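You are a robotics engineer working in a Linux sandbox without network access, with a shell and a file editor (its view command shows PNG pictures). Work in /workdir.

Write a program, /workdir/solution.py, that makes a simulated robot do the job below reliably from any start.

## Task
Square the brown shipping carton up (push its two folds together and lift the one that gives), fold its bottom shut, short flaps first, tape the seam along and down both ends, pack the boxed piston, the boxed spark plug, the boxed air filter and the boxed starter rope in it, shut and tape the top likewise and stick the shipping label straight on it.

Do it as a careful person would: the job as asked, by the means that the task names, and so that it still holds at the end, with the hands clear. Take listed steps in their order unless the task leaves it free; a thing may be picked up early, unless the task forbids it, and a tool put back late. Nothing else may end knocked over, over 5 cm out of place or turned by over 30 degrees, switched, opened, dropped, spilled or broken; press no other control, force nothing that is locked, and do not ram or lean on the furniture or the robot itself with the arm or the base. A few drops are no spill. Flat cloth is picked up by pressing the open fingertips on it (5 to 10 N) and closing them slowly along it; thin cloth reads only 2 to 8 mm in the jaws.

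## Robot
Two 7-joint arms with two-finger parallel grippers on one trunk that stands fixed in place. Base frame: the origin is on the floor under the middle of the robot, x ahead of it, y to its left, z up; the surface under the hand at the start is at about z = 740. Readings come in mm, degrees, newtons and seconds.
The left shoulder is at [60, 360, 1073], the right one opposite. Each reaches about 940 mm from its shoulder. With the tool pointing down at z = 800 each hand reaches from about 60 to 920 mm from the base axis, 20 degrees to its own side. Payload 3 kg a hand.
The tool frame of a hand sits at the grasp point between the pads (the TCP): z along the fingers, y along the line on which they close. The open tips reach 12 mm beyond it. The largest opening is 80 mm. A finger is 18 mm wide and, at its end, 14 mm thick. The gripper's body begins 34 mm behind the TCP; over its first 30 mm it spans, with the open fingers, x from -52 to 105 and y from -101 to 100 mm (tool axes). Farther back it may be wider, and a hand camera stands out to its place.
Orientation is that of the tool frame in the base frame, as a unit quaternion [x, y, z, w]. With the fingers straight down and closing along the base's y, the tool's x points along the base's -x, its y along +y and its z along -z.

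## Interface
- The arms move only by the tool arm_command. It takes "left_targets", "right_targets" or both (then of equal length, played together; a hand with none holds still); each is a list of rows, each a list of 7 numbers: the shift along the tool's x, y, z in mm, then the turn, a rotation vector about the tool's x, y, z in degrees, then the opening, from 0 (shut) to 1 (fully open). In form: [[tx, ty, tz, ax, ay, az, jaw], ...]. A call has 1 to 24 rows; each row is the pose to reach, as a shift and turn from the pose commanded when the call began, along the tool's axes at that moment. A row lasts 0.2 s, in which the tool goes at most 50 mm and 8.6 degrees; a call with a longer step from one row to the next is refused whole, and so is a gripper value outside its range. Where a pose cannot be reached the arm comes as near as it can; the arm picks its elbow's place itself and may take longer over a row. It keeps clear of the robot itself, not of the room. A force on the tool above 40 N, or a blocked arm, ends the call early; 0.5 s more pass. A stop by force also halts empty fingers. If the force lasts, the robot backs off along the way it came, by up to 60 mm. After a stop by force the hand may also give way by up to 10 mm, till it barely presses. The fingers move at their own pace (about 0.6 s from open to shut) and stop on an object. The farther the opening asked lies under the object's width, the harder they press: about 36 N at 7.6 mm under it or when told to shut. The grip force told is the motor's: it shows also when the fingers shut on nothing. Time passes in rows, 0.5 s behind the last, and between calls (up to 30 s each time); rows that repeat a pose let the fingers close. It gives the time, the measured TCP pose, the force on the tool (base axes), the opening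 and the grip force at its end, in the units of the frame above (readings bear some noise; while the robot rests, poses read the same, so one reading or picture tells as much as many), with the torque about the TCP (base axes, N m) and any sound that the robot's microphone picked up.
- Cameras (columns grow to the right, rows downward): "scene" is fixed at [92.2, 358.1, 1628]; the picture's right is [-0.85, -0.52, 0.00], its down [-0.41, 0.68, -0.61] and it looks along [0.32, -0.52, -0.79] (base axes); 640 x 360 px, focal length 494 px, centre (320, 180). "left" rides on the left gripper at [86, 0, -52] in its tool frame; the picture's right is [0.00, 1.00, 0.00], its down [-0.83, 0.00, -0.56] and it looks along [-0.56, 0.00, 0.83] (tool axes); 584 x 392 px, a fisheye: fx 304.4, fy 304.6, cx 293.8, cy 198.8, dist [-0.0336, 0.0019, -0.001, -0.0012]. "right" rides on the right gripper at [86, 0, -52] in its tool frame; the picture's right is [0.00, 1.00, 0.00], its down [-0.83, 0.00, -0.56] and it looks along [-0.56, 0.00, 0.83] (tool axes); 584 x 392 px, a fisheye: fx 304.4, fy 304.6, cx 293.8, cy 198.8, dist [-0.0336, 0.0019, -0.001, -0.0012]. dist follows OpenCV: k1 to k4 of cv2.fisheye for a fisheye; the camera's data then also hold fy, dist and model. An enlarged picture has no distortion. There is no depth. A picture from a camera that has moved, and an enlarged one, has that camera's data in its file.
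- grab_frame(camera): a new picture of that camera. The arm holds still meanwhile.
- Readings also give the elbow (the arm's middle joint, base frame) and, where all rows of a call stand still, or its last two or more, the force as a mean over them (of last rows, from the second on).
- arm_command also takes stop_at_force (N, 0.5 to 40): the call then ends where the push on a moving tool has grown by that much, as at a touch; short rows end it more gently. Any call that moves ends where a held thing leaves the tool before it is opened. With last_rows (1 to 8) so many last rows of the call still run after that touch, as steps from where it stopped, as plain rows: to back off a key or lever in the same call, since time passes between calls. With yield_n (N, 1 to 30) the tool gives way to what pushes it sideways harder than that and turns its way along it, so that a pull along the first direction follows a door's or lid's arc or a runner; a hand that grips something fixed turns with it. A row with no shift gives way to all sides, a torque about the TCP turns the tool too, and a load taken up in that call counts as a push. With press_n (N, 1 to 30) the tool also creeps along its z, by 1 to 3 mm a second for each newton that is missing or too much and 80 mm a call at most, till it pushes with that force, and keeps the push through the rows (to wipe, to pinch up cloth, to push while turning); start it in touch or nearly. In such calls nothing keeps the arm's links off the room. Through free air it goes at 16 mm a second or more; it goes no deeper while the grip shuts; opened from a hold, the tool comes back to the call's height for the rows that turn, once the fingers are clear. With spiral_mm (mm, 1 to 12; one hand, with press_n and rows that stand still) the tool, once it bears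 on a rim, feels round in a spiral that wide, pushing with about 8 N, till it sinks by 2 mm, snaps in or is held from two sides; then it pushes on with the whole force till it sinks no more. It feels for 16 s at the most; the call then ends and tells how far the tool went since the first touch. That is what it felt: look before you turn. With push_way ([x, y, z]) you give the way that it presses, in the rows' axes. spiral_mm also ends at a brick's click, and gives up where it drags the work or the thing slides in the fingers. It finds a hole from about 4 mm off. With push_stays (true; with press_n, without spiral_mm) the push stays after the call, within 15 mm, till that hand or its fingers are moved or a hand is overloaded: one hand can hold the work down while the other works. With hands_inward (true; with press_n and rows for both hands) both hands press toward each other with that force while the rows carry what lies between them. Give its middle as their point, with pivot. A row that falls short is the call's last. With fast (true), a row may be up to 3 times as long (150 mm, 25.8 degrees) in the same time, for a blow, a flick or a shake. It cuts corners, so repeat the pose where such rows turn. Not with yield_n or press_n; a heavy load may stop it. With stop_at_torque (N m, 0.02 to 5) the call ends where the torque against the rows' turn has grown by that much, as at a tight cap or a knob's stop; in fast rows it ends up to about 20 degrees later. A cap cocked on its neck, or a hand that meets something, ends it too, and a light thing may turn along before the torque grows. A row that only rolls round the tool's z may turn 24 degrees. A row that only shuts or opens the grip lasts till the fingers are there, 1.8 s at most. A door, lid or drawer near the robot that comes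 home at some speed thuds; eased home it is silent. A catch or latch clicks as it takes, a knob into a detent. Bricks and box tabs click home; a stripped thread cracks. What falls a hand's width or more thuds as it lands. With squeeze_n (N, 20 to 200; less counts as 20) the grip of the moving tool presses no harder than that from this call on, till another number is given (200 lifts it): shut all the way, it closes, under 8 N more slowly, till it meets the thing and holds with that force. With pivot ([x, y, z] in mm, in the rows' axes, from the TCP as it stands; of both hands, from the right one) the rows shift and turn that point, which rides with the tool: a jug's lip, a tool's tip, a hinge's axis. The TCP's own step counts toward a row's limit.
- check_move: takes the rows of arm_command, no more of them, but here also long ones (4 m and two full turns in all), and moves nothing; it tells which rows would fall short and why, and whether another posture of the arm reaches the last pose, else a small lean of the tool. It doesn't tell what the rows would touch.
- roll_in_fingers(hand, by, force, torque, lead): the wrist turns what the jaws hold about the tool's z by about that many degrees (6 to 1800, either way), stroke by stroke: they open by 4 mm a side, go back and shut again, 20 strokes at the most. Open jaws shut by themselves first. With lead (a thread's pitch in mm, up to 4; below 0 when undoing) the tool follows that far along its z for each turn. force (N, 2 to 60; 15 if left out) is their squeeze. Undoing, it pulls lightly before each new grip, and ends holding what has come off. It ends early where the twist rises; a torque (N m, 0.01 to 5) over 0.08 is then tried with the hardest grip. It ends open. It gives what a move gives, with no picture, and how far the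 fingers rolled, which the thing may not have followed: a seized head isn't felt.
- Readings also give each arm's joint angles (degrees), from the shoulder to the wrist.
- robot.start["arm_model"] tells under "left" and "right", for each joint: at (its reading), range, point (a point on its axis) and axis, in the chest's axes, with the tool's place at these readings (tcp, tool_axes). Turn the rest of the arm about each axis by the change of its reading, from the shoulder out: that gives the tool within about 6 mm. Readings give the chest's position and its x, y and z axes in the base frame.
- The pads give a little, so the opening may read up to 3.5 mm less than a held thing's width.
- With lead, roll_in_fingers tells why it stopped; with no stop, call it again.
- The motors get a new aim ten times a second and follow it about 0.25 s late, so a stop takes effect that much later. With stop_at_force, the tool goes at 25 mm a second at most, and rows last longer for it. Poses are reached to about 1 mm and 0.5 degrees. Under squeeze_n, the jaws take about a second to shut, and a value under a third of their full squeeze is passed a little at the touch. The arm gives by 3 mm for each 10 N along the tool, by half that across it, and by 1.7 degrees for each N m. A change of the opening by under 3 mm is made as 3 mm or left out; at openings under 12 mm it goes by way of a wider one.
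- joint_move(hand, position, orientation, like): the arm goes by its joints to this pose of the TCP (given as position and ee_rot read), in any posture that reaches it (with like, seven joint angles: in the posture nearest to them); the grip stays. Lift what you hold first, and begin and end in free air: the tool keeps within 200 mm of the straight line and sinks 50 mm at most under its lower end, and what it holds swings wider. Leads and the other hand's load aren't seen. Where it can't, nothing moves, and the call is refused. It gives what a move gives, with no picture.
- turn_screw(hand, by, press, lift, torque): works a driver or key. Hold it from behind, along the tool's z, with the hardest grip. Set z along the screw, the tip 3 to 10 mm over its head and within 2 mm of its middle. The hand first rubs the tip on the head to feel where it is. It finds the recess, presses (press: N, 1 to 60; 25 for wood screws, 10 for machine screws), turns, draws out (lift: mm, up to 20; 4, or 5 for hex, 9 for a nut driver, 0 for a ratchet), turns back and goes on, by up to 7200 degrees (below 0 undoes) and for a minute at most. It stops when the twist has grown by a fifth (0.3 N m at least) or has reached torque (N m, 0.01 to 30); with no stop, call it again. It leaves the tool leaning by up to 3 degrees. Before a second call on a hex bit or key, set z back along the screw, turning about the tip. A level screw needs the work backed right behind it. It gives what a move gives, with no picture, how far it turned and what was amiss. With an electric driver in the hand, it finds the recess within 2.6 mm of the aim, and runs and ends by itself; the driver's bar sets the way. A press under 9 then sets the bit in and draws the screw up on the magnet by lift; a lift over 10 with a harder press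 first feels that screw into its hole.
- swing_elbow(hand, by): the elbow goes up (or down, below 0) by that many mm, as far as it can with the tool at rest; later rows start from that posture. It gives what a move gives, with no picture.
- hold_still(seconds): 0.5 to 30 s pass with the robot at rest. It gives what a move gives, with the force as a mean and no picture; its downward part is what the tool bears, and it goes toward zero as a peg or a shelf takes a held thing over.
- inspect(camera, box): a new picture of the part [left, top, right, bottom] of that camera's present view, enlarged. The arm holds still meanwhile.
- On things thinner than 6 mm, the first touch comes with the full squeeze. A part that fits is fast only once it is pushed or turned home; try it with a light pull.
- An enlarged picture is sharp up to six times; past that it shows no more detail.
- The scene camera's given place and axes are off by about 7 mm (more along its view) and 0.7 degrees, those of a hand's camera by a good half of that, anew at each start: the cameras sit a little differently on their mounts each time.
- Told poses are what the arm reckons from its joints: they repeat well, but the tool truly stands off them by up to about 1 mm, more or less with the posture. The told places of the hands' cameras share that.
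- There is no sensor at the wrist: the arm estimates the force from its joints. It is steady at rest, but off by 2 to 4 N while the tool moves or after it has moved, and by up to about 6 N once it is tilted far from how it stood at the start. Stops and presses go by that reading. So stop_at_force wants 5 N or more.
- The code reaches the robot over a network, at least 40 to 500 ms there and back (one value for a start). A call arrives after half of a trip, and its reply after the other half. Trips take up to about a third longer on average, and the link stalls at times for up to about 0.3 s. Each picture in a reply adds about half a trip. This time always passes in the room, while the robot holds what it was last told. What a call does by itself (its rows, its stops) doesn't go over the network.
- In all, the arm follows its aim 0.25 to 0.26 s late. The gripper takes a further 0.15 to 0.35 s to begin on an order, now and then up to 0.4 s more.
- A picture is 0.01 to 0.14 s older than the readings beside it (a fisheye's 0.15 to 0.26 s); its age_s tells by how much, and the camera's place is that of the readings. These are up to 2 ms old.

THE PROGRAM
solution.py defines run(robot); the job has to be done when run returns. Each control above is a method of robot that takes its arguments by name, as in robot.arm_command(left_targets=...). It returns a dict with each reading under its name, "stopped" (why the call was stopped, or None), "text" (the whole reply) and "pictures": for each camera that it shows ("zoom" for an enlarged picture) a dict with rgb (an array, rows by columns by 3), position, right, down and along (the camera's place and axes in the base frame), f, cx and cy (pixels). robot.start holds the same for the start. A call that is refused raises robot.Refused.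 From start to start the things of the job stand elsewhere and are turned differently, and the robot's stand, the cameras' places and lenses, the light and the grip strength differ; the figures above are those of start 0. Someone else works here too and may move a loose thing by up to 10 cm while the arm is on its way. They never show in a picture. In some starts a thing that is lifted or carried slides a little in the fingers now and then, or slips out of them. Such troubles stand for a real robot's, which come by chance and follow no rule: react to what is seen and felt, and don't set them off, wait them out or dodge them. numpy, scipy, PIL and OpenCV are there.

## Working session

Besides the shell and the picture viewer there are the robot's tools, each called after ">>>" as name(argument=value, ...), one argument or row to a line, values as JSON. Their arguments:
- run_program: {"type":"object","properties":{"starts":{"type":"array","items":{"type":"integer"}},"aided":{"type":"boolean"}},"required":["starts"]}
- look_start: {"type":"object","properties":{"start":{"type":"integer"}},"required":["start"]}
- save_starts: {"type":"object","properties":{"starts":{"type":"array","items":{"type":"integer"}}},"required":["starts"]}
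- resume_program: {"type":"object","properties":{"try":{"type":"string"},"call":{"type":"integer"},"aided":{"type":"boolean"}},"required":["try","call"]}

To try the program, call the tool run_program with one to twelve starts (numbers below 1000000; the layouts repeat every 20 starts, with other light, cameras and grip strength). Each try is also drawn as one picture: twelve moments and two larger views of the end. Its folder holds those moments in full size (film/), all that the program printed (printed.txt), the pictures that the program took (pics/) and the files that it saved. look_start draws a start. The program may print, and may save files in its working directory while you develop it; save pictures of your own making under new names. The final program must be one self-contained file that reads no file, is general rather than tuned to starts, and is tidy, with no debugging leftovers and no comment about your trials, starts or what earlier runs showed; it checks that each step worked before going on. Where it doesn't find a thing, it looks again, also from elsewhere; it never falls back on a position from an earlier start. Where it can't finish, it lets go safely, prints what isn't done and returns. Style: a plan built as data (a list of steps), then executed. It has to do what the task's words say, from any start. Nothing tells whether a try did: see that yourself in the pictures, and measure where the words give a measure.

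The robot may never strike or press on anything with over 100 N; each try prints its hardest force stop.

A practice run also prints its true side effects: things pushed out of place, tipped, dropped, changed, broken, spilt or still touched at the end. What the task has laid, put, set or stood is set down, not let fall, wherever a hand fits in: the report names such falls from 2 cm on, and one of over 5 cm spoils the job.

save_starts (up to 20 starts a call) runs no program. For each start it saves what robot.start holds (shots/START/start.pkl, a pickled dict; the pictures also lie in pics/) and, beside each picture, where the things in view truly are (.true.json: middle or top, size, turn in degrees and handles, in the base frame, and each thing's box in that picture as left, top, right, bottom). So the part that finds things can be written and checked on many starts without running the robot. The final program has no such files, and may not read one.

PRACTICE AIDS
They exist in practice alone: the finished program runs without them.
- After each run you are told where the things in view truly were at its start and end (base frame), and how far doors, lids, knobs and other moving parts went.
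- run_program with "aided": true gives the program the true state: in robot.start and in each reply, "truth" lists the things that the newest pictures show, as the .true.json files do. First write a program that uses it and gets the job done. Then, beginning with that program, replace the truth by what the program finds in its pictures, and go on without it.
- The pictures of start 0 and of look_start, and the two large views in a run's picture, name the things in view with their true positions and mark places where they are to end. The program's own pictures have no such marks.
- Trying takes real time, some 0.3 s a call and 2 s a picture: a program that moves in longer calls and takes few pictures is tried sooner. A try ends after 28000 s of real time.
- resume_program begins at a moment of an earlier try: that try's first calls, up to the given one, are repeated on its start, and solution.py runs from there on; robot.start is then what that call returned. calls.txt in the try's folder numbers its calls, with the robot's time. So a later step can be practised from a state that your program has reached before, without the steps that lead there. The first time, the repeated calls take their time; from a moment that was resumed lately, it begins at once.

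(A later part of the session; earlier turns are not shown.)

```bash
cd /workdir && cat src/dbg.py src/mk src/eyes_truth.py; echo ------; cat dev/mock.py dev/mockeyes.py tmp/plan.py dev/mall dev/lg dev/mv; echo -----; cat dev/vlib.py dev/v6.py dev/v8.py
```

```text
import sys, pickle, builtins, traceback
from PIL import Image
np.set_printoptions(precision=1, suppress=True, linewidth=200)
_LOG = open('log.txt', 'w')
def log(*a): builtins.print(*a, file=_LOG, flush=True)
def truth(rep):
    t = rep.get('truth')
    if isinstance(t, dict): t = t['things']
    return {x['name']: x for x in t or []}
def angles(T):
    c = T.get('brown shipping carton')
    return (f"{c['centre']} {c['yaw']:.0f} {c['tilt']} " if c else '') + ' '.join(sorted(''.join(w[0] for w in n.split()[3:]).rstrip('f') + f"={t['now']:.0f}" for n, t in T.items() if 'now' in t and n.split()[3:] not in (['back', 'wall'],) and (abs(t['now']) > 3.5)))
class Spy:
    def __init__(s, robot):
        s._r = robot; s.start = dict(robot.start); s.Refused = robot.Refused; s.n = 0
        if 'arm_model' not in s.start: s.start['arm_model'] = MODEL['arm_model']; s.start['chest position'] = MODEL['chest position']
    def __getattr__(s, k):
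        f = getattr(s._r, k)
        def call(**kw):
            r = f(**kw); s.n += 1
            if k == 'joint_move': log('   jm', kw['hand'], vec(*r[kw['hand'] + '_joint angles']).round())
            for l in r['text'].split('\n'):
                if l and (('heard' in l) or 'leant' in l or 'out of reach' in l): log('   >', l[:150])
            if r.get('stopped') and 'as much as' not in r['stopped']: log('   STOP', r['stopped'][:110])
            return r
        return call
NOTE = True
def note(job, tag, name=None, at=None):
    h = job.hands; r = h.reply; s = f"[{r['time']:.0f}] {tag}"
    for side in SIDES:
        if h.aim[side].p[2] < HIGH - 5 or h.aim[side].jaw == 0: s += f" | {side[0]} d{h.pose(side).p - h.aim[side].p} F{h.force(side)} w{r[side + '_gripper_width']}"
    if NOTE:
        rep = h.robot.grab_frame(camera='scene'); s += ' | ' + angles(truth(rep))
        if name:
            pic = rep['pictures']['scene']; d = (job.carton.c if at is None else at) - pic['position']; k = pic['f'] / (d @ pic['along'])
            u, v, w = pic['cx'] + k * (d @ pic['right']), pic['cy'] + k * (d @ pic['down']), 220 * k
            z = h.robot.inspect(camera='scene', box=[int(max(0, u - w)), int(max(0, v - w)), int(min(640, u + w)), int(min(360, v + w))])
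            Image.fromarray(z['pictures']['zoom']['rgb']).save(name + '.png')
    log(s)
def start_job(robot):
    job = Job(Spy(robot))
    for side in SIDES:
        if job.hands.reply[side + '_finger_force'] > 15: job.hands.aim[side] = job.hands.aim[side].opened(0)
    return job
def play(job, steps):
    for name, *args in steps:
        log('==', name, *args, f'(call +{job.hands.robot.n})')
        try: getattr(job, name)(*args)
        except Exception:
            log('FAILED', [f'{f.name}:{f.lineno}' for f in traceback.extract_tb(sys.exc_info()[2])], repr(sys.exc_info()[1])[:300]); return False
    return True

def sync(job, z, edge=330):
    job.edge = edge; room = (edge - 230) / 2; job.berth = Carton(vec(448 + room, -200, 0), 249 - .16 * room)
    job.hands.reply = job.hands.robot.hold_still(seconds=1)
    job.carton = job.eyes.carton(Carton(level(job.berth.c, z), job.berth.yaw), 'sync', False)
def shot(job, side, name):
    rep = job.hands.robot.grab_frame(camera=side); Image.fromarray(rep['pictures'][side]['rgb']).save(name + '.png')
    T = truth(rep); T.update(truth(job.hands.robot.grab_frame(camera='scene')))
    pickle.dump((rep['pictures'][side], T, job.hands.pose(side)._asdict()), open(f'w_{name}.pkl', 'wb'))
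def peek(job, side, eye, target, name, half=110):
    """debug: look at target, save the picture and an enlargement"""
    h = job.hands; best = None; other = SIDES[side == 'left']; ob = h.arms[other].balls(h.joints(other)[None])[0]
    for dn in (-Z, Z, X, -X, Y, -Y):
        if abs(dn @ unit(target - eye)) > .9: continue
        pose = looking(eye, target, dn).opened(h.aim[side].jaw if h.aim[side].jaw > 0 else 80)
        m = h.arms[side].best_posture([pose.at(max(HIGH, pose.p[2])), pose], h.joints(side), [ob, ob])[1]
        if pose.p[2] < 800: m = -99
        if best is None or min(m, 12) > min(best[0], 12) + .1: best = (m, pose)
    pose = best[1]; log('   peek', name, best[0])
    if best[0] < 0: return
    h.ready(side, [pose.at(max(HIGH, pose.p[2])), pose]); h.go(side, pose, speed=30)
    rep = h.robot.grab_frame(camera=side); Image.fromarray(rep['pictures'][side]['rgb']).save(name + '.png')
    z = h.robot.inspect(camera=side, box=[int(294 - 1.5 * half), 199 - half, int(294 + 1.5 * half), 199 + half])
    Image.fromarray(z['pictures']['zoom']['rgb']).save(name + '_z.png')
    pickle.dump((rep['pictures'][side], z['pictures']['zoom'], truth(rep)), open(f'w_{name}.pkl', 'wb'))
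    job.lift(side)
#!/bin/bash
# usage: src/mk eyesfile runfile
cd /workdir; cat src/core.py dev/model.py src/dbg.py src/$1 src/skills.py $2 > solution.py; python3 -m py_compile solution.py && echo ok
CAMERA_AT = vec(86, 0, -52)
CAMERA_AXES = np.column_stack([Y, vec(-.827, 0, -.562), vec(-.562, 0, .827)])
def looking(eye, target, down):
    z = unit(target - eye); y = unit(down - z * (down @ z))
    R = np.column_stack([np.cross(y, z), y, z]) @ CAMERA_AXES.T
    return Pose(eye - R @ CAMERA_AT, R, 80)
class Eyes:
    def __init__(self, robot, hands):
        self.robot, self.hands, self.n = robot, hands, 0
    def shot(self, side, pose, tag):
        self.hands.ready(side, [pose])
        rep = self.robot.grab_frame(camera=side); T = truth(rep); self.n += 1
        pickle.dump((rep['pictures'][side], T, self.hands.pose(side)._asdict()), open(f'v{self.n:02d}_{tag}.pkl', 'wb'))
        return T
    def thing(self, t):
        if t['name'] == 'red tape gun': return Thing(vec(*t['centre']) + turn(Z, t['yaw']) @ vec(-37.1, -16.9, 0), t['yaw'], vec(0, 0, 0))
        return Thing(vec(*t['centre']), t['yaw'], vec(*t['size']))
    def survey(self):
        T = self.shot('right', looking(vec(430, -450, 1260), vec(560, -450, 740), X), 'survey')
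        T.update(self.shot('left', looking(vec(450, 200, 1260), vec(580, 200, 740), X), 'survey'))
        return T['red tape gun']['centre'][0] - 214, {k.split()[-1]: self.thing(t) for k, t in T.items() if 'carton' not in k and 'leaflet' not in k}
    def flat_carton(self):
        T = self.shot('right', looking(vec(430, -200, 1260), vec(560, -200, 740), X), 'flat'); w = T['brown shipping carton back wall']
        yaw = yaw_of(vec(-w['axis'][1], w['axis'][0])) % 360; c = level(vec(*w['centre']) - 85 * heading(yaw), TABLE + 5)
        log('   flat', c, round(yaw, 1))
        return Thing(c, yaw, vec(410, 272, 10))
    def carton(self, guess, state, move=True):
        T = self.shot('right', looking(vec(min(guess.c[0] - 50, 480), guess.c[1], 1300), guess.c + 100 * Z, X), state.replace(' ', '_')) if move else {}
        T.update(truth(self.robot.grab_frame(camera='scene')))
        g = lambda n, k='centre': vec(*T['brown shipping carton' + n][k]) if 'brown shipping carton' + n in T else None
        pairs = [(g(' left wall'), g(' right wall')), (g(''), g(' back wall'))]
        if state != 'lying': pairs += [(g(f' {a} {e} flap', 'pivot'), g(f' {b} {e} flap', 'pivot')) for a, b in (('left', 'right'), ('front', 'back')) for e in ('top', 'bottom')]
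        cs = [(a + b) / 2 for a, b in pairs if a is not None and b is not None]
        c = np.mean(cs, 0) if cs else vec(*T['brown shipping carton inside']['top'])
        t = T.get('brown shipping carton') or T.get('brown shipping carton inside')
        yaw = t['yaw'] if t else next(yaw_of(v['axis']) for k, v in T.items() if 'flap' in k)
        log('   saw', state, 'off', (c - guess.c)[:2], round(wrap(yaw - guess.yaw, 90), 1), angles(T))
        return Carton(level(c, guess.c[2]), guess.yaw + wrap(yaw - guess.yaw, 90))
    def gun(self):
        return self.thing(self.shot('right', looking(vec(470, -490, 1200), vec(550, -490, 740), X), 'gun')['red tape gun'])
    def items(self):
        T = self.shot('left', looking(vec(450, 200, 1260), vec(580, 200, 740), X), 'items')
        return {k.split()[-1]: self.thing(t) for k, t in T.items() if 'carton' not in k and 'leaflet' not in k and 'gun' not in k and t['centre'][1] > -60}
    def label(self):
        return self.items()['label']
------
"""usage: python3 dev/mock.py layouts... ; kinematic dry run of the plan in tmp/plan.py"""
import sys, os, pickle, json, glob, builtins, traceback, time
os.chdir('/workdir/tmp')
exec(open('/workdir/src/core.py').read())
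np.set_printoptions(precision=0, suppress=True, linewidth=200)
V = os.environ.get('V')
def log(*a):
    if V: print(*a)
def note(*a, **k): pass
shot = note
CAMERA_AT = vec(86, 0, -52)
CAMERA_AXES = np.column_stack([Y, vec(-.827, 0, -.562), vec(-.562, 0, .827)])
def looking(eye, target, down):
    z = unit(target - eye); y = unit(down - z * (down @ z))
    R = np.column_stack([np.cross(y, z), y, z]) @ CAMERA_AXES.T
    return Pose(eye - R @ CAMERA_AT, R, 80)
def layout(s):
    T = {}
    for f in glob.glob(f'/workdir/shots/{s}/pics/*.true.json'):
        d = json.load(open(f)); d = d['things'] if isinstance(d, dict) else d
        for t in d: T[t['name']] = t
    extra = json.load(open('/workdir/dev/extra.json')).get(str(s), {})
    T.update(extra); return T
def boxpts(x0, x1, y0, y1, z0, z1, n=(3, 3, 3)): return [(x, y, z) for x in np.linspace(x0, x1, n[0]) for y in np.linspace(y0, y1, n[1]) for z in np.linspace(z0, z1, n[2])]
BODY = np.array(boxpts(-20, 20, -100, 100, -36, -100, (2, 11, 3)) + boxpts(-52, -28, -16, 16, -46, -82, (2, 2, 2)) + [(x, y, z) for y in (-13, 13) for x, z in ((78, -48), (95, -59), (115, -72), (105, -90))])
def mock_points(jaw): return np.vstack([BODY] + [boxpts(-8.7, 8.7, s * jaw / 2, s * (jaw / 2 + 13.5), 12.4, -20, (2, 2, 2)) for s in (-1, 1)])
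class Robot:
    class Refused(Exception): pass
    def __init__(s, n):
        s.start = pickle.load(open(f'/workdir/shots/{n}/start.pkl', 'rb')); s.T = layout(n)
        s.arms = {k: Arm(s.start, k) for k in SIDES}; s.Q = {k: vec(*s.start[k + '_joint angles']) for k in SIDES}
        s.aim = {k: s.pose(k) for k in SIDES}; s.t = 0; s.reset(); s.calls = 0; s.jaw = {k: 80 for k in SIDES}
    def reset(s): s.worst = {'left': 99, 'right': 99, 'apart': 999, 'leaf': 999, 'obj': (999, '')}; s.jm = 0
    def pose(s, k):
        p, R, *_ = s.arms[k].forward(s.Q[k][None]); return Pose(p[0], R[0], 80)
    def reply(s, stopped=None, text='heard: snap'):
        r = dict(stopped=stopped, text=text, time=s.t); s.calls += 1
        for k in SIDES:
            q = s.pose(k); r[k + '_position'] = q.p; r[k + '_ee_rot'] = Rotation.from_matrix(q.R).as_quat(); r[k + '_gripper_width'] = s.jaw[k]
            r[k + '_wrist_force'] = vec(0, 0, 0); r[k + '_joint angles'] = s.Q[k]; r[k + '_finger_force'] = 0; r[k + '_torque'] = vec(0, 0, 0)
        return r
    def check(s):
        B = {k: s.hands.arms[k].balls(s.Q[k][None])[0] for k in SIDES}
        for k in SIDES:
            s.worst[k] = min(s.worst[k], s.hands.arms[k].comfort(s.Q[k][None], None)[0])
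            c = B[k][:, :3]; r = B[k][:, 3]; x0 = s.edge + 415; h = np.clip(c[:, 2], 740, 1005)
            d = np.linalg.norm([np.maximum(0, x0 + (h - 740) * .3 - c[:, 0]), np.maximum(0, abs(c[:, 1] + 240) - 270), c[:, 2] - h], axis=0) - r
            if V == '2' and d.min() < min(0, s.worst['leaf']): print(k, d.argmin(), c[d.argmin()], s.Q[k])
            s.worst['leaf'] = min(s.worst['leaf'], d.min())
            q = s.pose(k); P = q.p + mock_points(s.jaw[k]) @ q.R.T
            for name, box in s.boxes.items():
                if (name.startswith('gun') or name == s.skip) and s.step in s.allowed: continue
                d = abs((P - box.c) @ box.axes) - box.size / 2; d = np.linalg.norm(np.maximum(d, 0), axis=1) + np.minimum(d.max(1), 0)
                e = abs((c[14:19] - box.c) @ box.axes) - box.size / 2; e = np.linalg.norm(np.maximum(e, 0), axis=1) - r[14:19]
                s.worst['obj'] = min(s.worst['obj'], (min(d.min(), e.min()), k[0] + ':' + name))
        s.worst['apart'] = min(s.worst['apart'], (cdist(B['left'][:, :3], B['right'][:, :3]) - B['right'][:, 3] - B['left'][:, 3:]).min())
    def arm_command(s, **kw):
        rows = {k: kw[k + '_targets'] for k in SIDES if k + '_targets' in kw}; st = dict(s.aim); n = len(next(iter(rows.values()))); assert n <= 24
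        for i in range(n):
            for k, rr in rows.items():
                row = np.array(rr[i]); q = Pose(st[k].p + st[k].R @ row[:3], st[k].R @ Rotation.from_rotvec(row[3:6], degrees=True).as_matrix(), 80)
                g = s.aim[k].gap(q); assert kw.get('fast') or (g[0] <= 50.01 and g[1] <= 8.61), g
                s.aim[k] = q; s.jaw[k] = row[6] * 80
                for _ in range(3): s.Q[k] = np.clip(s.arms[k].step(s.Q[k][None], q)[0][0], s.arms[k].low, s.arms[k].high)
                if max(s.pose(k).gap(q)) > 2: s.aim[k] = s.pose(k); return s.reply(None, 'out of reach')
            s.check(); s.t += .2
        s.t += .9
        return s.reply('as much as was asked' if 'stop_at_force' in kw else None)
    def joint_move(s, hand, position, orientation, like):
        q = Pose(vec(*position), Rotation.from_quat(orientation).as_matrix(), 80); Q = vec(*like)
        for _ in range(5): Q = s.arms[hand].step(Q[None], q)[0][0]
        Q0 = s.Q[hand]; keep = dict(s.worst)
        for k in np.linspace(0, 1, 9):
            s.Q[hand] = Q0 + k * (Q - Q0); s.check()
        s.worst.update({k: keep[k] for k in SIDES})
        s.aim[hand] = q; s.jm += 1; s.t += 3.5; log('    jm', hand, Q); return s.reply()
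    def hold_still(s, seconds): s.t += seconds; return s.reply()
NAMES = ['q1','q2','q3','q4','q5','q6','q7','sing','elbz','wall','wristz','mast','other']
def parts(arm, q, other=None):
    Q = q[None]; B = arm.balls(Q); centres, radii = B[..., :3], B[0, :, 3]; elbow, wrist = centres[:, 5:7].mean(1), centres[:, 14:16]
    m = [*np.minimum(Q - arm.low, arm.high - Q)[0], q[5] - 3, (elbow[0, 2] - 1020) / 4, (480 - elbow[0, 1]) / 3, (wrist[..., 2].min() - 820) / 2, (np.hypot(centres[..., 0], centres[..., 1]) - radii - 60).min() / 3,
         99 if other is None else (cdist(centres[0], other[:, :3]) - radii[:, None] - other[:, 3]).min() / 2]
    return f'{NAMES[int(np.argmin(m))]}={min(m):.0f}'
_bp = Arm.best_posture
def best_posture(self, path, now, others):
    tr, m = _bp(self, path, now, others)
    self.why = 'first pose unreachable' if tr is None else f'{m:.0f}: ' + ' '.join(parts(self, q, o) + ('' if max(Pose(*[a[0] for a in self.forward(q[None])[:2]], 0).gap(p)) < 2 else '(FAR)') for q, o, p in zip(tr, others, path)) + f' q0={tr[0]}'
    if V and m < 8: print('      ', self.why)
    return tr, m
Arm.best_posture = best_posture
exec(open('/workdir/dev/mockeyes.py').read())
exec(open('/workdir/src/skills.py').read())
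exec(open('/workdir/tmp/plan.py').read())
def dry(n, flat=None, steps=None):
    robot = Robot(n); robot.edge = robot.T['red tape gun']['centre'][0] - 214; job = Job(robot); robot.hands = job.hands; robot.boxes = job.eyes.boxes(); robot.skip = None; robot.allowed = ('take_gun', 'hold_shut', 'tape', 'put_gun_back', 'pack', 'label'); out = []; t0 = time.process_time()
    if flat: job.eyes.flat = Thing(vec(*flat[:2], 745), flat[2], vec(410, 272, 10)); robot.boxes = {}; robot.edge = 500
    res = []
    for name, *args in steps or STEPS:
        robot.reset(); bad = ''; robot.step = name
        try: getattr(job, name)(*args)
        except Trouble as e: bad = ' !!' + str(e) + ' @' + ','.join(f.name for f in traceback.extract_tb(e.__traceback__)[2:]) + ('\n      ' + job.hands.arms[str(e).split()[1]].why if 'posture' in str(e) else '')
        if name == 'make_room' and not bad: f0 = job.eyes.flat; job.eyes.flat = f = job.room_for_squaring(f0); out.append(f'{f0.c[:2]}{f0.yaw:.0f}>{(f.c - f0.c)[:2]}{f.yaw:.0f}')
        w = robot.worst; msg = f"{name[:12]}[l{w['left']:.0f} r{w['right']:.0f} a{w['apart']:.0f} f{w['leaf']:.0f} {w['obj'][1]}{w['obj'][0]:.0f} j{robot.jm}]{bad}"
        if V or bad or min(w['left'], w['right']) < 6 or w['apart'] < 12 or w['leaf'] < 5 or w['obj'][0] < 6: out.append(msg)
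        log(msg); res.append('X' if bad else f"{min(w['left'], w['right']):.0f}" + 'lr'[int(w['left'] > w['right'])])
        if bad: break
    if flat: return res
    print(n, f'e{robot.edge:.0f} t{robot.t:.0f}', *([] if V else out), flush=True)
for n in map(int, sys.argv[1:]): dry(n)
class Eyes:
    def __init__(s, robot, hands):
        s.T, s.hands = robot.T, hands; c = s.T['brown shipping carton']
        s.flat = Thing(level(vec(*c['centre']) + 85 * heading(c['yaw']), TABLE + 5), c['yaw'] % 360, vec(410, 272, 10))
    def thing(self, t):
        if t['name'] == 'red tape gun': return Thing(vec(*t['centre']) + turn(Z, t['yaw']) @ vec(-37.1, -16.9, 0), t['yaw'], vec(0, 0, 0))
        return Thing(vec(*t['centre']), t['yaw'], vec(*t['size']))
    def survey(s):
        s.hands.ready('right', [looking(vec(430, -450, 1260), vec(560, -450, 740), X)]); s.hands.ready('left', [looking(vec(450, 200, 1260), vec(580, 200, 740), X)])
        return s.T['red tape gun']['centre'][0] - 214, {k.split()[-1]: s.thing(t) for k, t in s.T.items() if 'carton' not in k and 'leaflet' not in k}
    def flat_carton(s):
        s.hands.ready('right', [looking(vec(430, -200, 1260), vec(560, -200, 740), X)]); return s.flat
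    def carton(s, guess, state):
        s.hands.ready('right', [looking(vec(min(guess.c[0] - 50, 480), guess.c[1], 1300), guess.c + 100 * Z, X)]); return guess
    def gun(s):
        s.hands.ready('right', [looking(vec(470, -490, 1200), vec(550, -490, 740), X)]); return s.thing(s.T['red tape gun'])
    def boxes(s):
        B = {k.split()[-1]: s.thing(t) for k, t in s.T.items() if 'carton' not in k and 'leaflet' not in k}
        g = B.pop('gun'); B['gunA'] = g.part(vec(-52, 0, 0), vec(130, 22, 28)); B['gunB'] = g.part(vec(71, 28, 0), vec(100, 100, 52)); B['gunC'] = g.part(vec(177, -32, 0), vec(24, 24, 52))
        return B
    def items(s):
        s.hands.ready('left', [looking(vec(450, 200, 1260), vec(580, 200, 740), X)]); return {}
    def label(s):
        s.items(); return s.thing(s.T['shipping label'])
def bear(self, pose, normal, force, unloaded):
    off = -normal * (3 if abs(normal[2]) < .5 else 0)
    self.hands.go('right', pose.by(off)); return off
Job.bear = bear
def seal(z): return [('fold_short_flaps', z), ('fold_long_flaps', z), ('see_carton', z, 'longs'), ('take_gun',), ('hold_shut',), ('tape',), ('park', 'left'), ('put_gun_back',)]
STEPS=[('survey',), ('make_room',), ('square_up',), ('stand_up',)] + seal(ON_FLAPS) + [('turn_upright',)] + seal(UPRIGHT) + [('lay_label',), ('press_label',)]
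#!/bin/bash
cd /workdir; export OMP_NUM_THREADS=1 OPENBLAS_NUM_THREADS=1
(python3 dev/mock.py 0 1 2 3 4 5 6 7 8 9 > tmp/m1 2>&1 &  python3 dev/mock.py 10 11 12 13 14 15 16 17 18 19 > tmp/m2 2>&1; wait); cat tmp/m1 tmp/m2 | cut -c1-${1:-260}
#!/bin/bash
cd /workdir; d=$(ls -d runs/* | tail -1); echo $d; cut -c1-${2:-170} $d/log.txt | tail -${1:-40}
#!/bin/bash
cd /workdir; d=$(ls -d runs/* | tail -1); c=$1; s=$2; shift; shift; f=""; for x in "$@"; do f="$f $d/$x.png"; done; python3 tmp/mont.py tmp/a.png $c $s $f
-----
"""offline vision helpers: DATA[n][view] = (pic, truth, pose)"""
import sys, os, pickle, glob, json, time
os.chdir('/workdir')
for f in ('core','view','find'): exec(open(f'src/{f}.py').read())
from PIL import Image, ImageDraw
np.set_printoptions(precision=1, suppress=True, linewidth=200)
log = print
DATA = {int(f.split('start')[1][:3]) - 100: pickle.load(open(f, 'rb')) for f in sorted(glob.glob('runs/*_start1[01][0-9]/survey.pkl'))}
TRUE = {int(k): v for k, v in json.load(open('dev/extra.json')).items()}
def sheet(ims, cols, name='tmp/a.png', scale=1):
    ims = [np.clip(np.asarray(i), 0, 255).astype(np.uint8) for i in ims]; ims = [np.dstack([i] * 3) if i.ndim == 2 else i for i in ims]
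    h = max(i.shape[0] for i in ims); w = max(i.shape[1] for i in ims); rows = -(-len(ims) // cols)
    out = np.zeros((rows * h, cols * w, 3), np.uint8)
    for k, i in enumerate(ims): out[k // cols * h:k // cols * h + i.shape[0], k % cols * w:k % cols * w + i.shape[1]] = i
    im = Image.fromarray(out); im.resize((int(im.width * scale), int(im.height * scale)), Image.LANCZOS).save(name)
def draw(view, shape, scale=2, crop=None):
    im = cv2.resize(view.picture['rgb'], None, fx=scale, fy=scale, interpolation=cv2.INTER_CUBIC)
    solid = shape.shape[2] == 3; L = (borders(shape) if solid else shape)[0]
    P = (L[:, :1] + L[:, 1:] * np.linspace(.03, .97, 14)[:, None]).reshape(1, -1, 3)
    ok = view.sees(P, shape)[0] if solid else np.ones(P.shape[1], bool); u, v = view.pixels(P[0])
    for a, b in zip(u[ok], v[ok]): cv2.circle(im, (int((a + .5) * scale), int((b + .5) * scale)), 1, (0, 255, 255), -1)
    if crop: a, b = int(np.clip(u.mean() * scale - crop, 0, im.shape[1] - 2 * crop)), int(np.clip(v.mean() * scale - crop, 0, im.shape[0] - 2 * crop)); im = im[b:b + 2 * crop, a:a + 2 * crop]
    return im
one = lambda P: [np.array([p]) for p in P]
_fit = fit; FITS = []
def fit(views, shape, *a):
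    f = _fit(views, shape, *a); FITS.append((f, shape(*f.values[:, None]))); return f
def scores():
    s = '/'.join(f'{f.edges:.2f},{f.paint:.2f}' for f, _ in FITS).replace('0.', '.'); FITS.clear(); return s
exec(open('dev/vlib.py').read())
M=pickle.load(open('tmp/mounts.pkl','rb')); LF={}
for n in ([int(a) for a in sys.argv[1:]] or range(20)):
    T=TRUE[n]; V={k:View(DATA[n][k][0],M[n,k[0]]) for k in DATA[n] if k!='scene'}; t0=time.time(); R=[V[k] for k in ('rc0','rc1','rw','rn')]; L=[V['lw'],V['lc0']]
    def err(th,c,yaw,per=360): return (f'{np.r_[(th.c-c)[:2],wrap(th.yaw-yaw,per)].round().astype(int)}' if th else 'NONE')+scores()
    e=find_table_edge([V["rw"],V["lw"]])
    c=T['brown shipping carton']; o=f'{n:2d} e{e-T["red tape gun"]["centre"][0]:.0f} flat '+err(find_tube([V['rw']],Carton(vec(e+170,-180,745),280),240),vec(*c["centre"])+85*heading(c["yaw"]),c["yaw"])
    g=T['red tape gun']; o+=' gun '+err(find_gun([V['rn']],Thing(vec(e+180,-500,769),0,vec(0,0,0)),150),vec(*g["centre"])+turn(Z,2)@vec(-37.1,-16.9,0),2)
    t=T['shipping label']; o+=' lab '+err(find_label([V['lw'],V['ln']],Thing(vec(e+330,170,815),270,LABEL),300),t["centre"],t["yaw"])
    lf=find_leaflet(R[:3],Thing(vec(e+510,-220,TABLE+133),270,LEAFLET,-27),240); o+=f' leaf {lf.c[:2]-[e,0]} {scores()}'; json.dump([*lf.c,lf.yaw],open(f'tmp/leaf{n}.json','w'))
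    if os.environ.get('B'):
      for nm in BOXES:
        t=T['boxed '+nm]; f=find_box(nm,L,Thing(vec(e+230,170,760),0,vec(0,0,0)),300); o+=f'\n    {nm[-4:]} '*(nm=='piston')+err(f,t["centre"],t["yaw"],90)+("" if f and f.size[2]==t["size"][2] else "!!")
    print(o, f'{time.time()-t0:.0f}s',flush=True)
exec(open('dev/vlib.py').read()); exec(open('src/view.py').read()); exec(open('src/find.py').read())
def true_carton(T):
    g = lambda n, k='centre': vec(*T['brown shipping carton' + n][k]) if 'brown shipping carton' + n in T else None
    pairs = [(g(' left wall'), g(' right wall')), (g(''), g(' back wall'))]+[(g(f' {a} {e} flap', 'pivot'), g(f' {b} {e} flap', 'pivot')) for a, b in (('left', 'right'), ('front', 'back')) for e in ('top', 'bottom')]
    cs = [(a + b) / 2 for a, b in pairs if a is not None and b is not None]
    t = T.get('brown shipping carton') or T.get('brown shipping carton inside')
    return np.mean(cs, 0) if cs else vec(*T['brown shipping carton inside']['top']), t['yaw'] if t else next(yaw_of(v['axis']) for k, v in T.items() if 'flap' in k), ' '.join(sorted(''.join(w[0] for w in n.split()[3:]).rstrip('f') + f"={t['now']:.0f}" for n, t in T.items() if 'now' in t and abs(t['now'])>1))
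ST={'open':[0,0,0,0],'empty':[0,0,0,0],'one_short':[85,0,0,0],'shorts':[85,85,0,0],'one_long':[85,85,44,0],'longs':[85,85,44,44],'shut':[90,90,90,90]}
if __name__=='__main__':
  fs=sorted(glob.glob('runs/031_*/v*.pkl'))[5:9]+sorted(glob.glob('runs/041_*/v*shut*.pkl'))[:1]+sorted(glob.glob('runs/044_*/v*empty*.pkl'))[:3:2]+sorted(glob.glob('runs/045_*/v*.pkl'))[:5]
  ims=[]
  for f in fs:
    pic,T,pose=pickle.load(open(f,'rb')); v=View(pic,np.zeros(3)); st=f.split('/')[-1][4:-4]; z=ON_FLAPS if f[5:8] in('031','041') else UPRIGHT
    c,yaw,an=true_carton(T); yaw=243+wrap(yaw-243,90); t=time.time()
    P,s=fit([v],partial(carton_shape,z),[c[0]+8,c[1]-7,yaw+3,0,*ST[st]],[25,25,8,5]+[(12 if a else 7) for a in ST[st]])
    print(st,P[:3]-[*c[:2],yaw],P[3:],round(s,2),an,f'{time.time()-t:.1f}')
    ims.append(draw(v,carton_shape(z,*one(P)),1.5,230))
  sheet(ims,4)
```

```bash
cd /workdir && grep -h -E "clasped|set down|squeezed|risen|pressed|slid|over |gripped|gun|\] set|dab|laid" runs/03[0-9]*/log.txt runs/04*/log.txt runs/05[0-3]*/log.txt | cut -c1-150 | awk '{k=$2 $3; if (c[k]++<2) print}' | head -50; sed -n '/^class Thing/,/^def steps_between/p' src_old1/core.py | head -50; tail -32 solution.py
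```

```text
   slide [ 518.1 -137.8  745. ] 278.04906170167453 [-75. -15.   0.] 260.0
[26] pressed | l d[-0.2 -0.5  6.9] F[-6.8  4.6 17. ] w35.9 | r d[-0.5  0.3  6.7] F[-3.8 -2.3 19.6] w36.3 | 
[31] slid | l d[ 4.2 -0.6  8. ] F[ 4.1  2.2 15.2] w35.1 | r d[2.2 1.3 6.2] F[ 8.3  1.5 20.9] w35.5 | 
[58] squeezed | l d[ 1.8 10.6  0.2] F[ 0.6 21.4  4.6] w35.9 | r d[-2.  -9.6  0.1] F[ -6.5 -28.6   7.4] w36.3 | 
[71] risen | l d[0.1 2.6 0.6] F[-1.5  8.9 -3.7] w35.9 | r d[0.4 1.2 5.4] F[-5.2 -6.1 26.5] w36.3 | [438.0, -200.0, 747.0] -100 3 lw=91
[83] over | r d[0. 0. 0.] F[ 0.5 -0.8  6.7] w36.3 | lw=135 rw=135
[116] clasped | l d[2.7 6.9 0.6] F[ 2.1 17.2 -2.7] w14.1 | r d[-0.9 -4.7  1.1] F[ -2.  -12.7  -1.5] w14.1 | [440.0, -196.0, 742.0] -101 0 lw=82 rw=82
[125] set down | l d[3.3 5.5 2.1] F[ 3.2 13.8  0.8] w12.9 | r d[-1.2 -5.   1.7] F[-1.5 -9.   8.4] w14.8 | [420.0, -154.0, 876.0] -113 90 lw=84 rw=84
[243] gun | r d[-0.2  0.6 -0.5] F[2.7 1.1 1.2] w21.8 | [409.0, -165.0, 876.0] -109 90 bb=43 fb=42 rb=88 rw=89
[255] gun there | r d[-1.   1.6 -1.1] F[ 0.2 -1.  -1.4] w21.8 | [404.0, -165.0, 876.0] -106 90 bb=41 fb=34 lb=87 lw=89 rb=87
[352] gun down | r d[0. 0. 0.] F[ 1.5  2.7 -2. ] w21.8 | [411.0, -143.0, 876.0] -99 90 bb=90 fb=90 rb=90 rw=88
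[363] gun down | r d[-5.4 -1.9  2.7] F[2.9 0.9 2.3] w21.8 | [411.0, -164.0, 876.0] -108 90 bb=90 fb=90 rb=90 rw=88
[383] clasped | l d[1.3 5.7 1.2] F[ 1.5 14.8  0.3] w36.6 | r d[ 0.2 -6.5  0.5] F[ -0.3 -10.4  -0.7] w36.3 | [414.0, -164.0, 877.0] -106 90 bb=90 fb=90
[398] set down | l d[4.8 6.  5.6] F[ 7.3 12.5  7.1] w36.3 | r d[-1.8 -4.   1.3] F[-2.3 -4.7  5.3] w35.9 | [575.0, -239.0, 792.0] -120 90 bb=90 fb=90 l
[432] gripped | l d[ 0.2  0.2 -0.2] F[-3.1 -2.5 -0.3] w51.8 | [572.0, -241.0, 792.0] -120 90 bb=90 lb=90 lw=88
[448] set -0.2 | l d[0. 0. 0.] F[-2.8 -2.3 -0.6] w51.8 | [572.0, -241.0, 792.0] -120 90 bb=90 fb=90 lb=90 lw=88 rb=90 rw=88
[478] gripped | l d[ 0.6  0.3 -0.6] F[-3.3 -2.1  0. ] w25.5 | [572.0, -241.0, 792.0] -120 90 lb=90 lw=88 rw=88
[450] set -0.6 | l d[0. 0. 0.] F[-2.1 -3.4  0.6] w51.8 | [573.0, -241.0, 792.0] -120 90 bb=90 fb=90 lb=90 lw=88 rb=90 rw=88
[500] set 1.0 | l d[ 0.7 -0.1  1.5] F[-1.3 -3.  -2.1] w25.2 | [572.0, -241.0, 792.0] -120 90 bb=90 fb=90 lb=90 lw=88 rb=90 rw=88
[547] set 0.6 | l d[0. 0. 0.] F[-1.7 -3.2 -2.3] w53.6 | [573.0, -241.0, 792.0] -120 90 bb=90 fb=90 lb=90 lw=88 rb=90 rw=88
[591] set 3.7 | l d[0. 0. 0.] F[-2.7 -2.6 -0.5] w48.5 | [573.0, -241.0, 792.0] -120 90 bb=90 fb=90 lb=90 lw=88 rb=90 rw=88
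== take_gun (call +183)
[721] gun | r d[ 0.1  0.6 -0.2] F[2.  0.7 2.3] w21.8 | [562.0, -245.0, 792.0] -123 90 bt=44 fb=90 lb=90 lt=86 lw=89 rb=90 rt=88 rw=89
== take_gun (call +71)
== put_gun_back (call +129)
   gun [ 34.5 -16.9  14.1] -22.0 90 bt=90 ft=90 lt=90 lw=89
   gun [ 34.  -19.   13.6] 61.0 90 bt=90 ft=90 lt=90 lw=89
   gun [ 33.9 -19.4  13.9] 58.0 90 bt=90 ft=90 lt=90 lw=89
   gun [ 34.3 -16.7  13.9] -150.0 90 bt=90 ft=90 lt=90 lw=89
class Thing(namedtuple('Thing', 'c yaw size')):
    """An upright box: its middle, the heading of its length, and its size."""

    @property
    def axes(self):
        return turn(Z, self.yaw)

    def part(self, offset, size):
        return Thing(self.c + self.axes @ offset, self.yaw, size)

    def outline(self):
        k = np.linspace(-.5, .5, 9)
        rim = np.array([(a, b, .5) for a in k for b in k if .5 in (abs(a), abs(b))])
        return self.c + rim * self.size @ self.axes.T

    def clearance(self, points):
        """The least level distance to those points that are higher than the box's bottom."""
        local = (points - self.c) @ self.axes
        return np.min((abs(local[:, :2]) - self.size[:2] / 2).max(1), initial=99, where=local[:, 2] > -self.size[2] / 2)

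    def distance(self, points):
        """The least distance to the points, below 0 if one lies inside."""
        beyond = abs((points - self.c) @ self.axes) - self.size / 2
        return np.min(np.linalg.norm(np.maximum(beyond, 0), axis=1) + np.minimum(beyond.max(1), 0))


def grid(*spans):
    return np.stack(np.meshgrid(*[np.linspace(*span) for span in spans]), -1).reshape(-1, len(spans))


def hand_points(pose):
    """Points on the parts of a hand that come near things: fingers, body, the block and the camera."""
    fingers = [grid((-TIP_X, TIP_X, 2), (k * pose.jaw / 2, k * (pose.jaw / 2 + TIP_Y), 2), (-30, TIP, 4)) for k in (-1, 1)]
    parts = [grid((-20, 20, 3), (-100, 100, 21), (-100, -35, 3)), grid((-52, -28, 2), (-16, 16, 3), (-82, -46, 2)),
             grid((78, 100, 2), (-13, 13, 2), (-48, -48, 1)), grid((115, 115, 1), (-13, 13, 2), (-90, -64, 2))]
    return pose.p + np.vstack(fingers + parts) @ pose.R.T


def steps_between(a, b, mm, degrees):
        hands.ready('left', [laying(47, 35, 90), laying(47, 35), laying(0, 58), laying(0, 58, 120)])
        hands.go('left', laying(47, 35, 10), speed=10, loose=True)
        hands.trim('left')
        hands.go('left', laying(47, 35, -1), laying(35, 41), laying(25, 47), laying(12, 54), laying(0, 58, 2.5), speed=4, loose=True)
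        hands.set_jaw('left', 16)
        hands.go('left', laying(0, 58, 2.5, 16, 30), speed=3, loose=True)
        hands.go('left', laying(0, 58, 120, 16, 30), speed=20)
        note(self, 'laid')

    def press_label(self):
        hands = self.hands
        carton = self.see_carton(UPRIGHT, 'shut')
        spots = [Pose(carton.top - 43 * carton.across + l * carton.along + TIP * Z, tool_axes(-Z, carton.along), 24) for l in (38, 0, -38)]
        hands.ready('right', [spots[0].at(HIGH), *spots])
        for spot in spots:
            hands.go('right', spot.by(12 * Z), speed=30)
            hands.go('right', spot.by(-12 * Z), touch=10)
            note(self, 'dab')
            hands.go('right', *[hands.aim['right']] * 3, spot.by(12 * Z), speed=8)
        self.lift('right')
def run(robot):
    job = start_job(robot); h = job.hands; out = {}
    for side, k in (('right', -1), ('left', 1)):
        eye = vec(500, k * 280, 1130)
        views = [('c0', looking(eye, level(eye, 740), heading(70))), ('c1', looking(eye, level(eye, 740), heading(-70))), ('w', looking(vec(440, k * 200, 1260), vec(560, k * 200, 740), X)),
                 ('n', looking(vec(470, -490, 1130), vec(540, -490, 740), X) if k < 0 else looking(vec(580, 170, 1130), vec(660, 170, 740), X))]
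        for tag, pose in views:
            h.go(side, pose, pose)
            rep = h.robot.grab_frame(camera=side); out[side[0] + tag] = (rep['pictures'][side], truth(rep), h.pose(side)._asdict())
        h.go(side, Pose(vec(430, k * 420, 1200), tool_axes(-Z, X * -1), 80))
    out['scene'] = (robot.start['pictures']['scene'], truth(robot.start), None)
    pickle.dump(out, open('survey.pkl', 'wb'))
```

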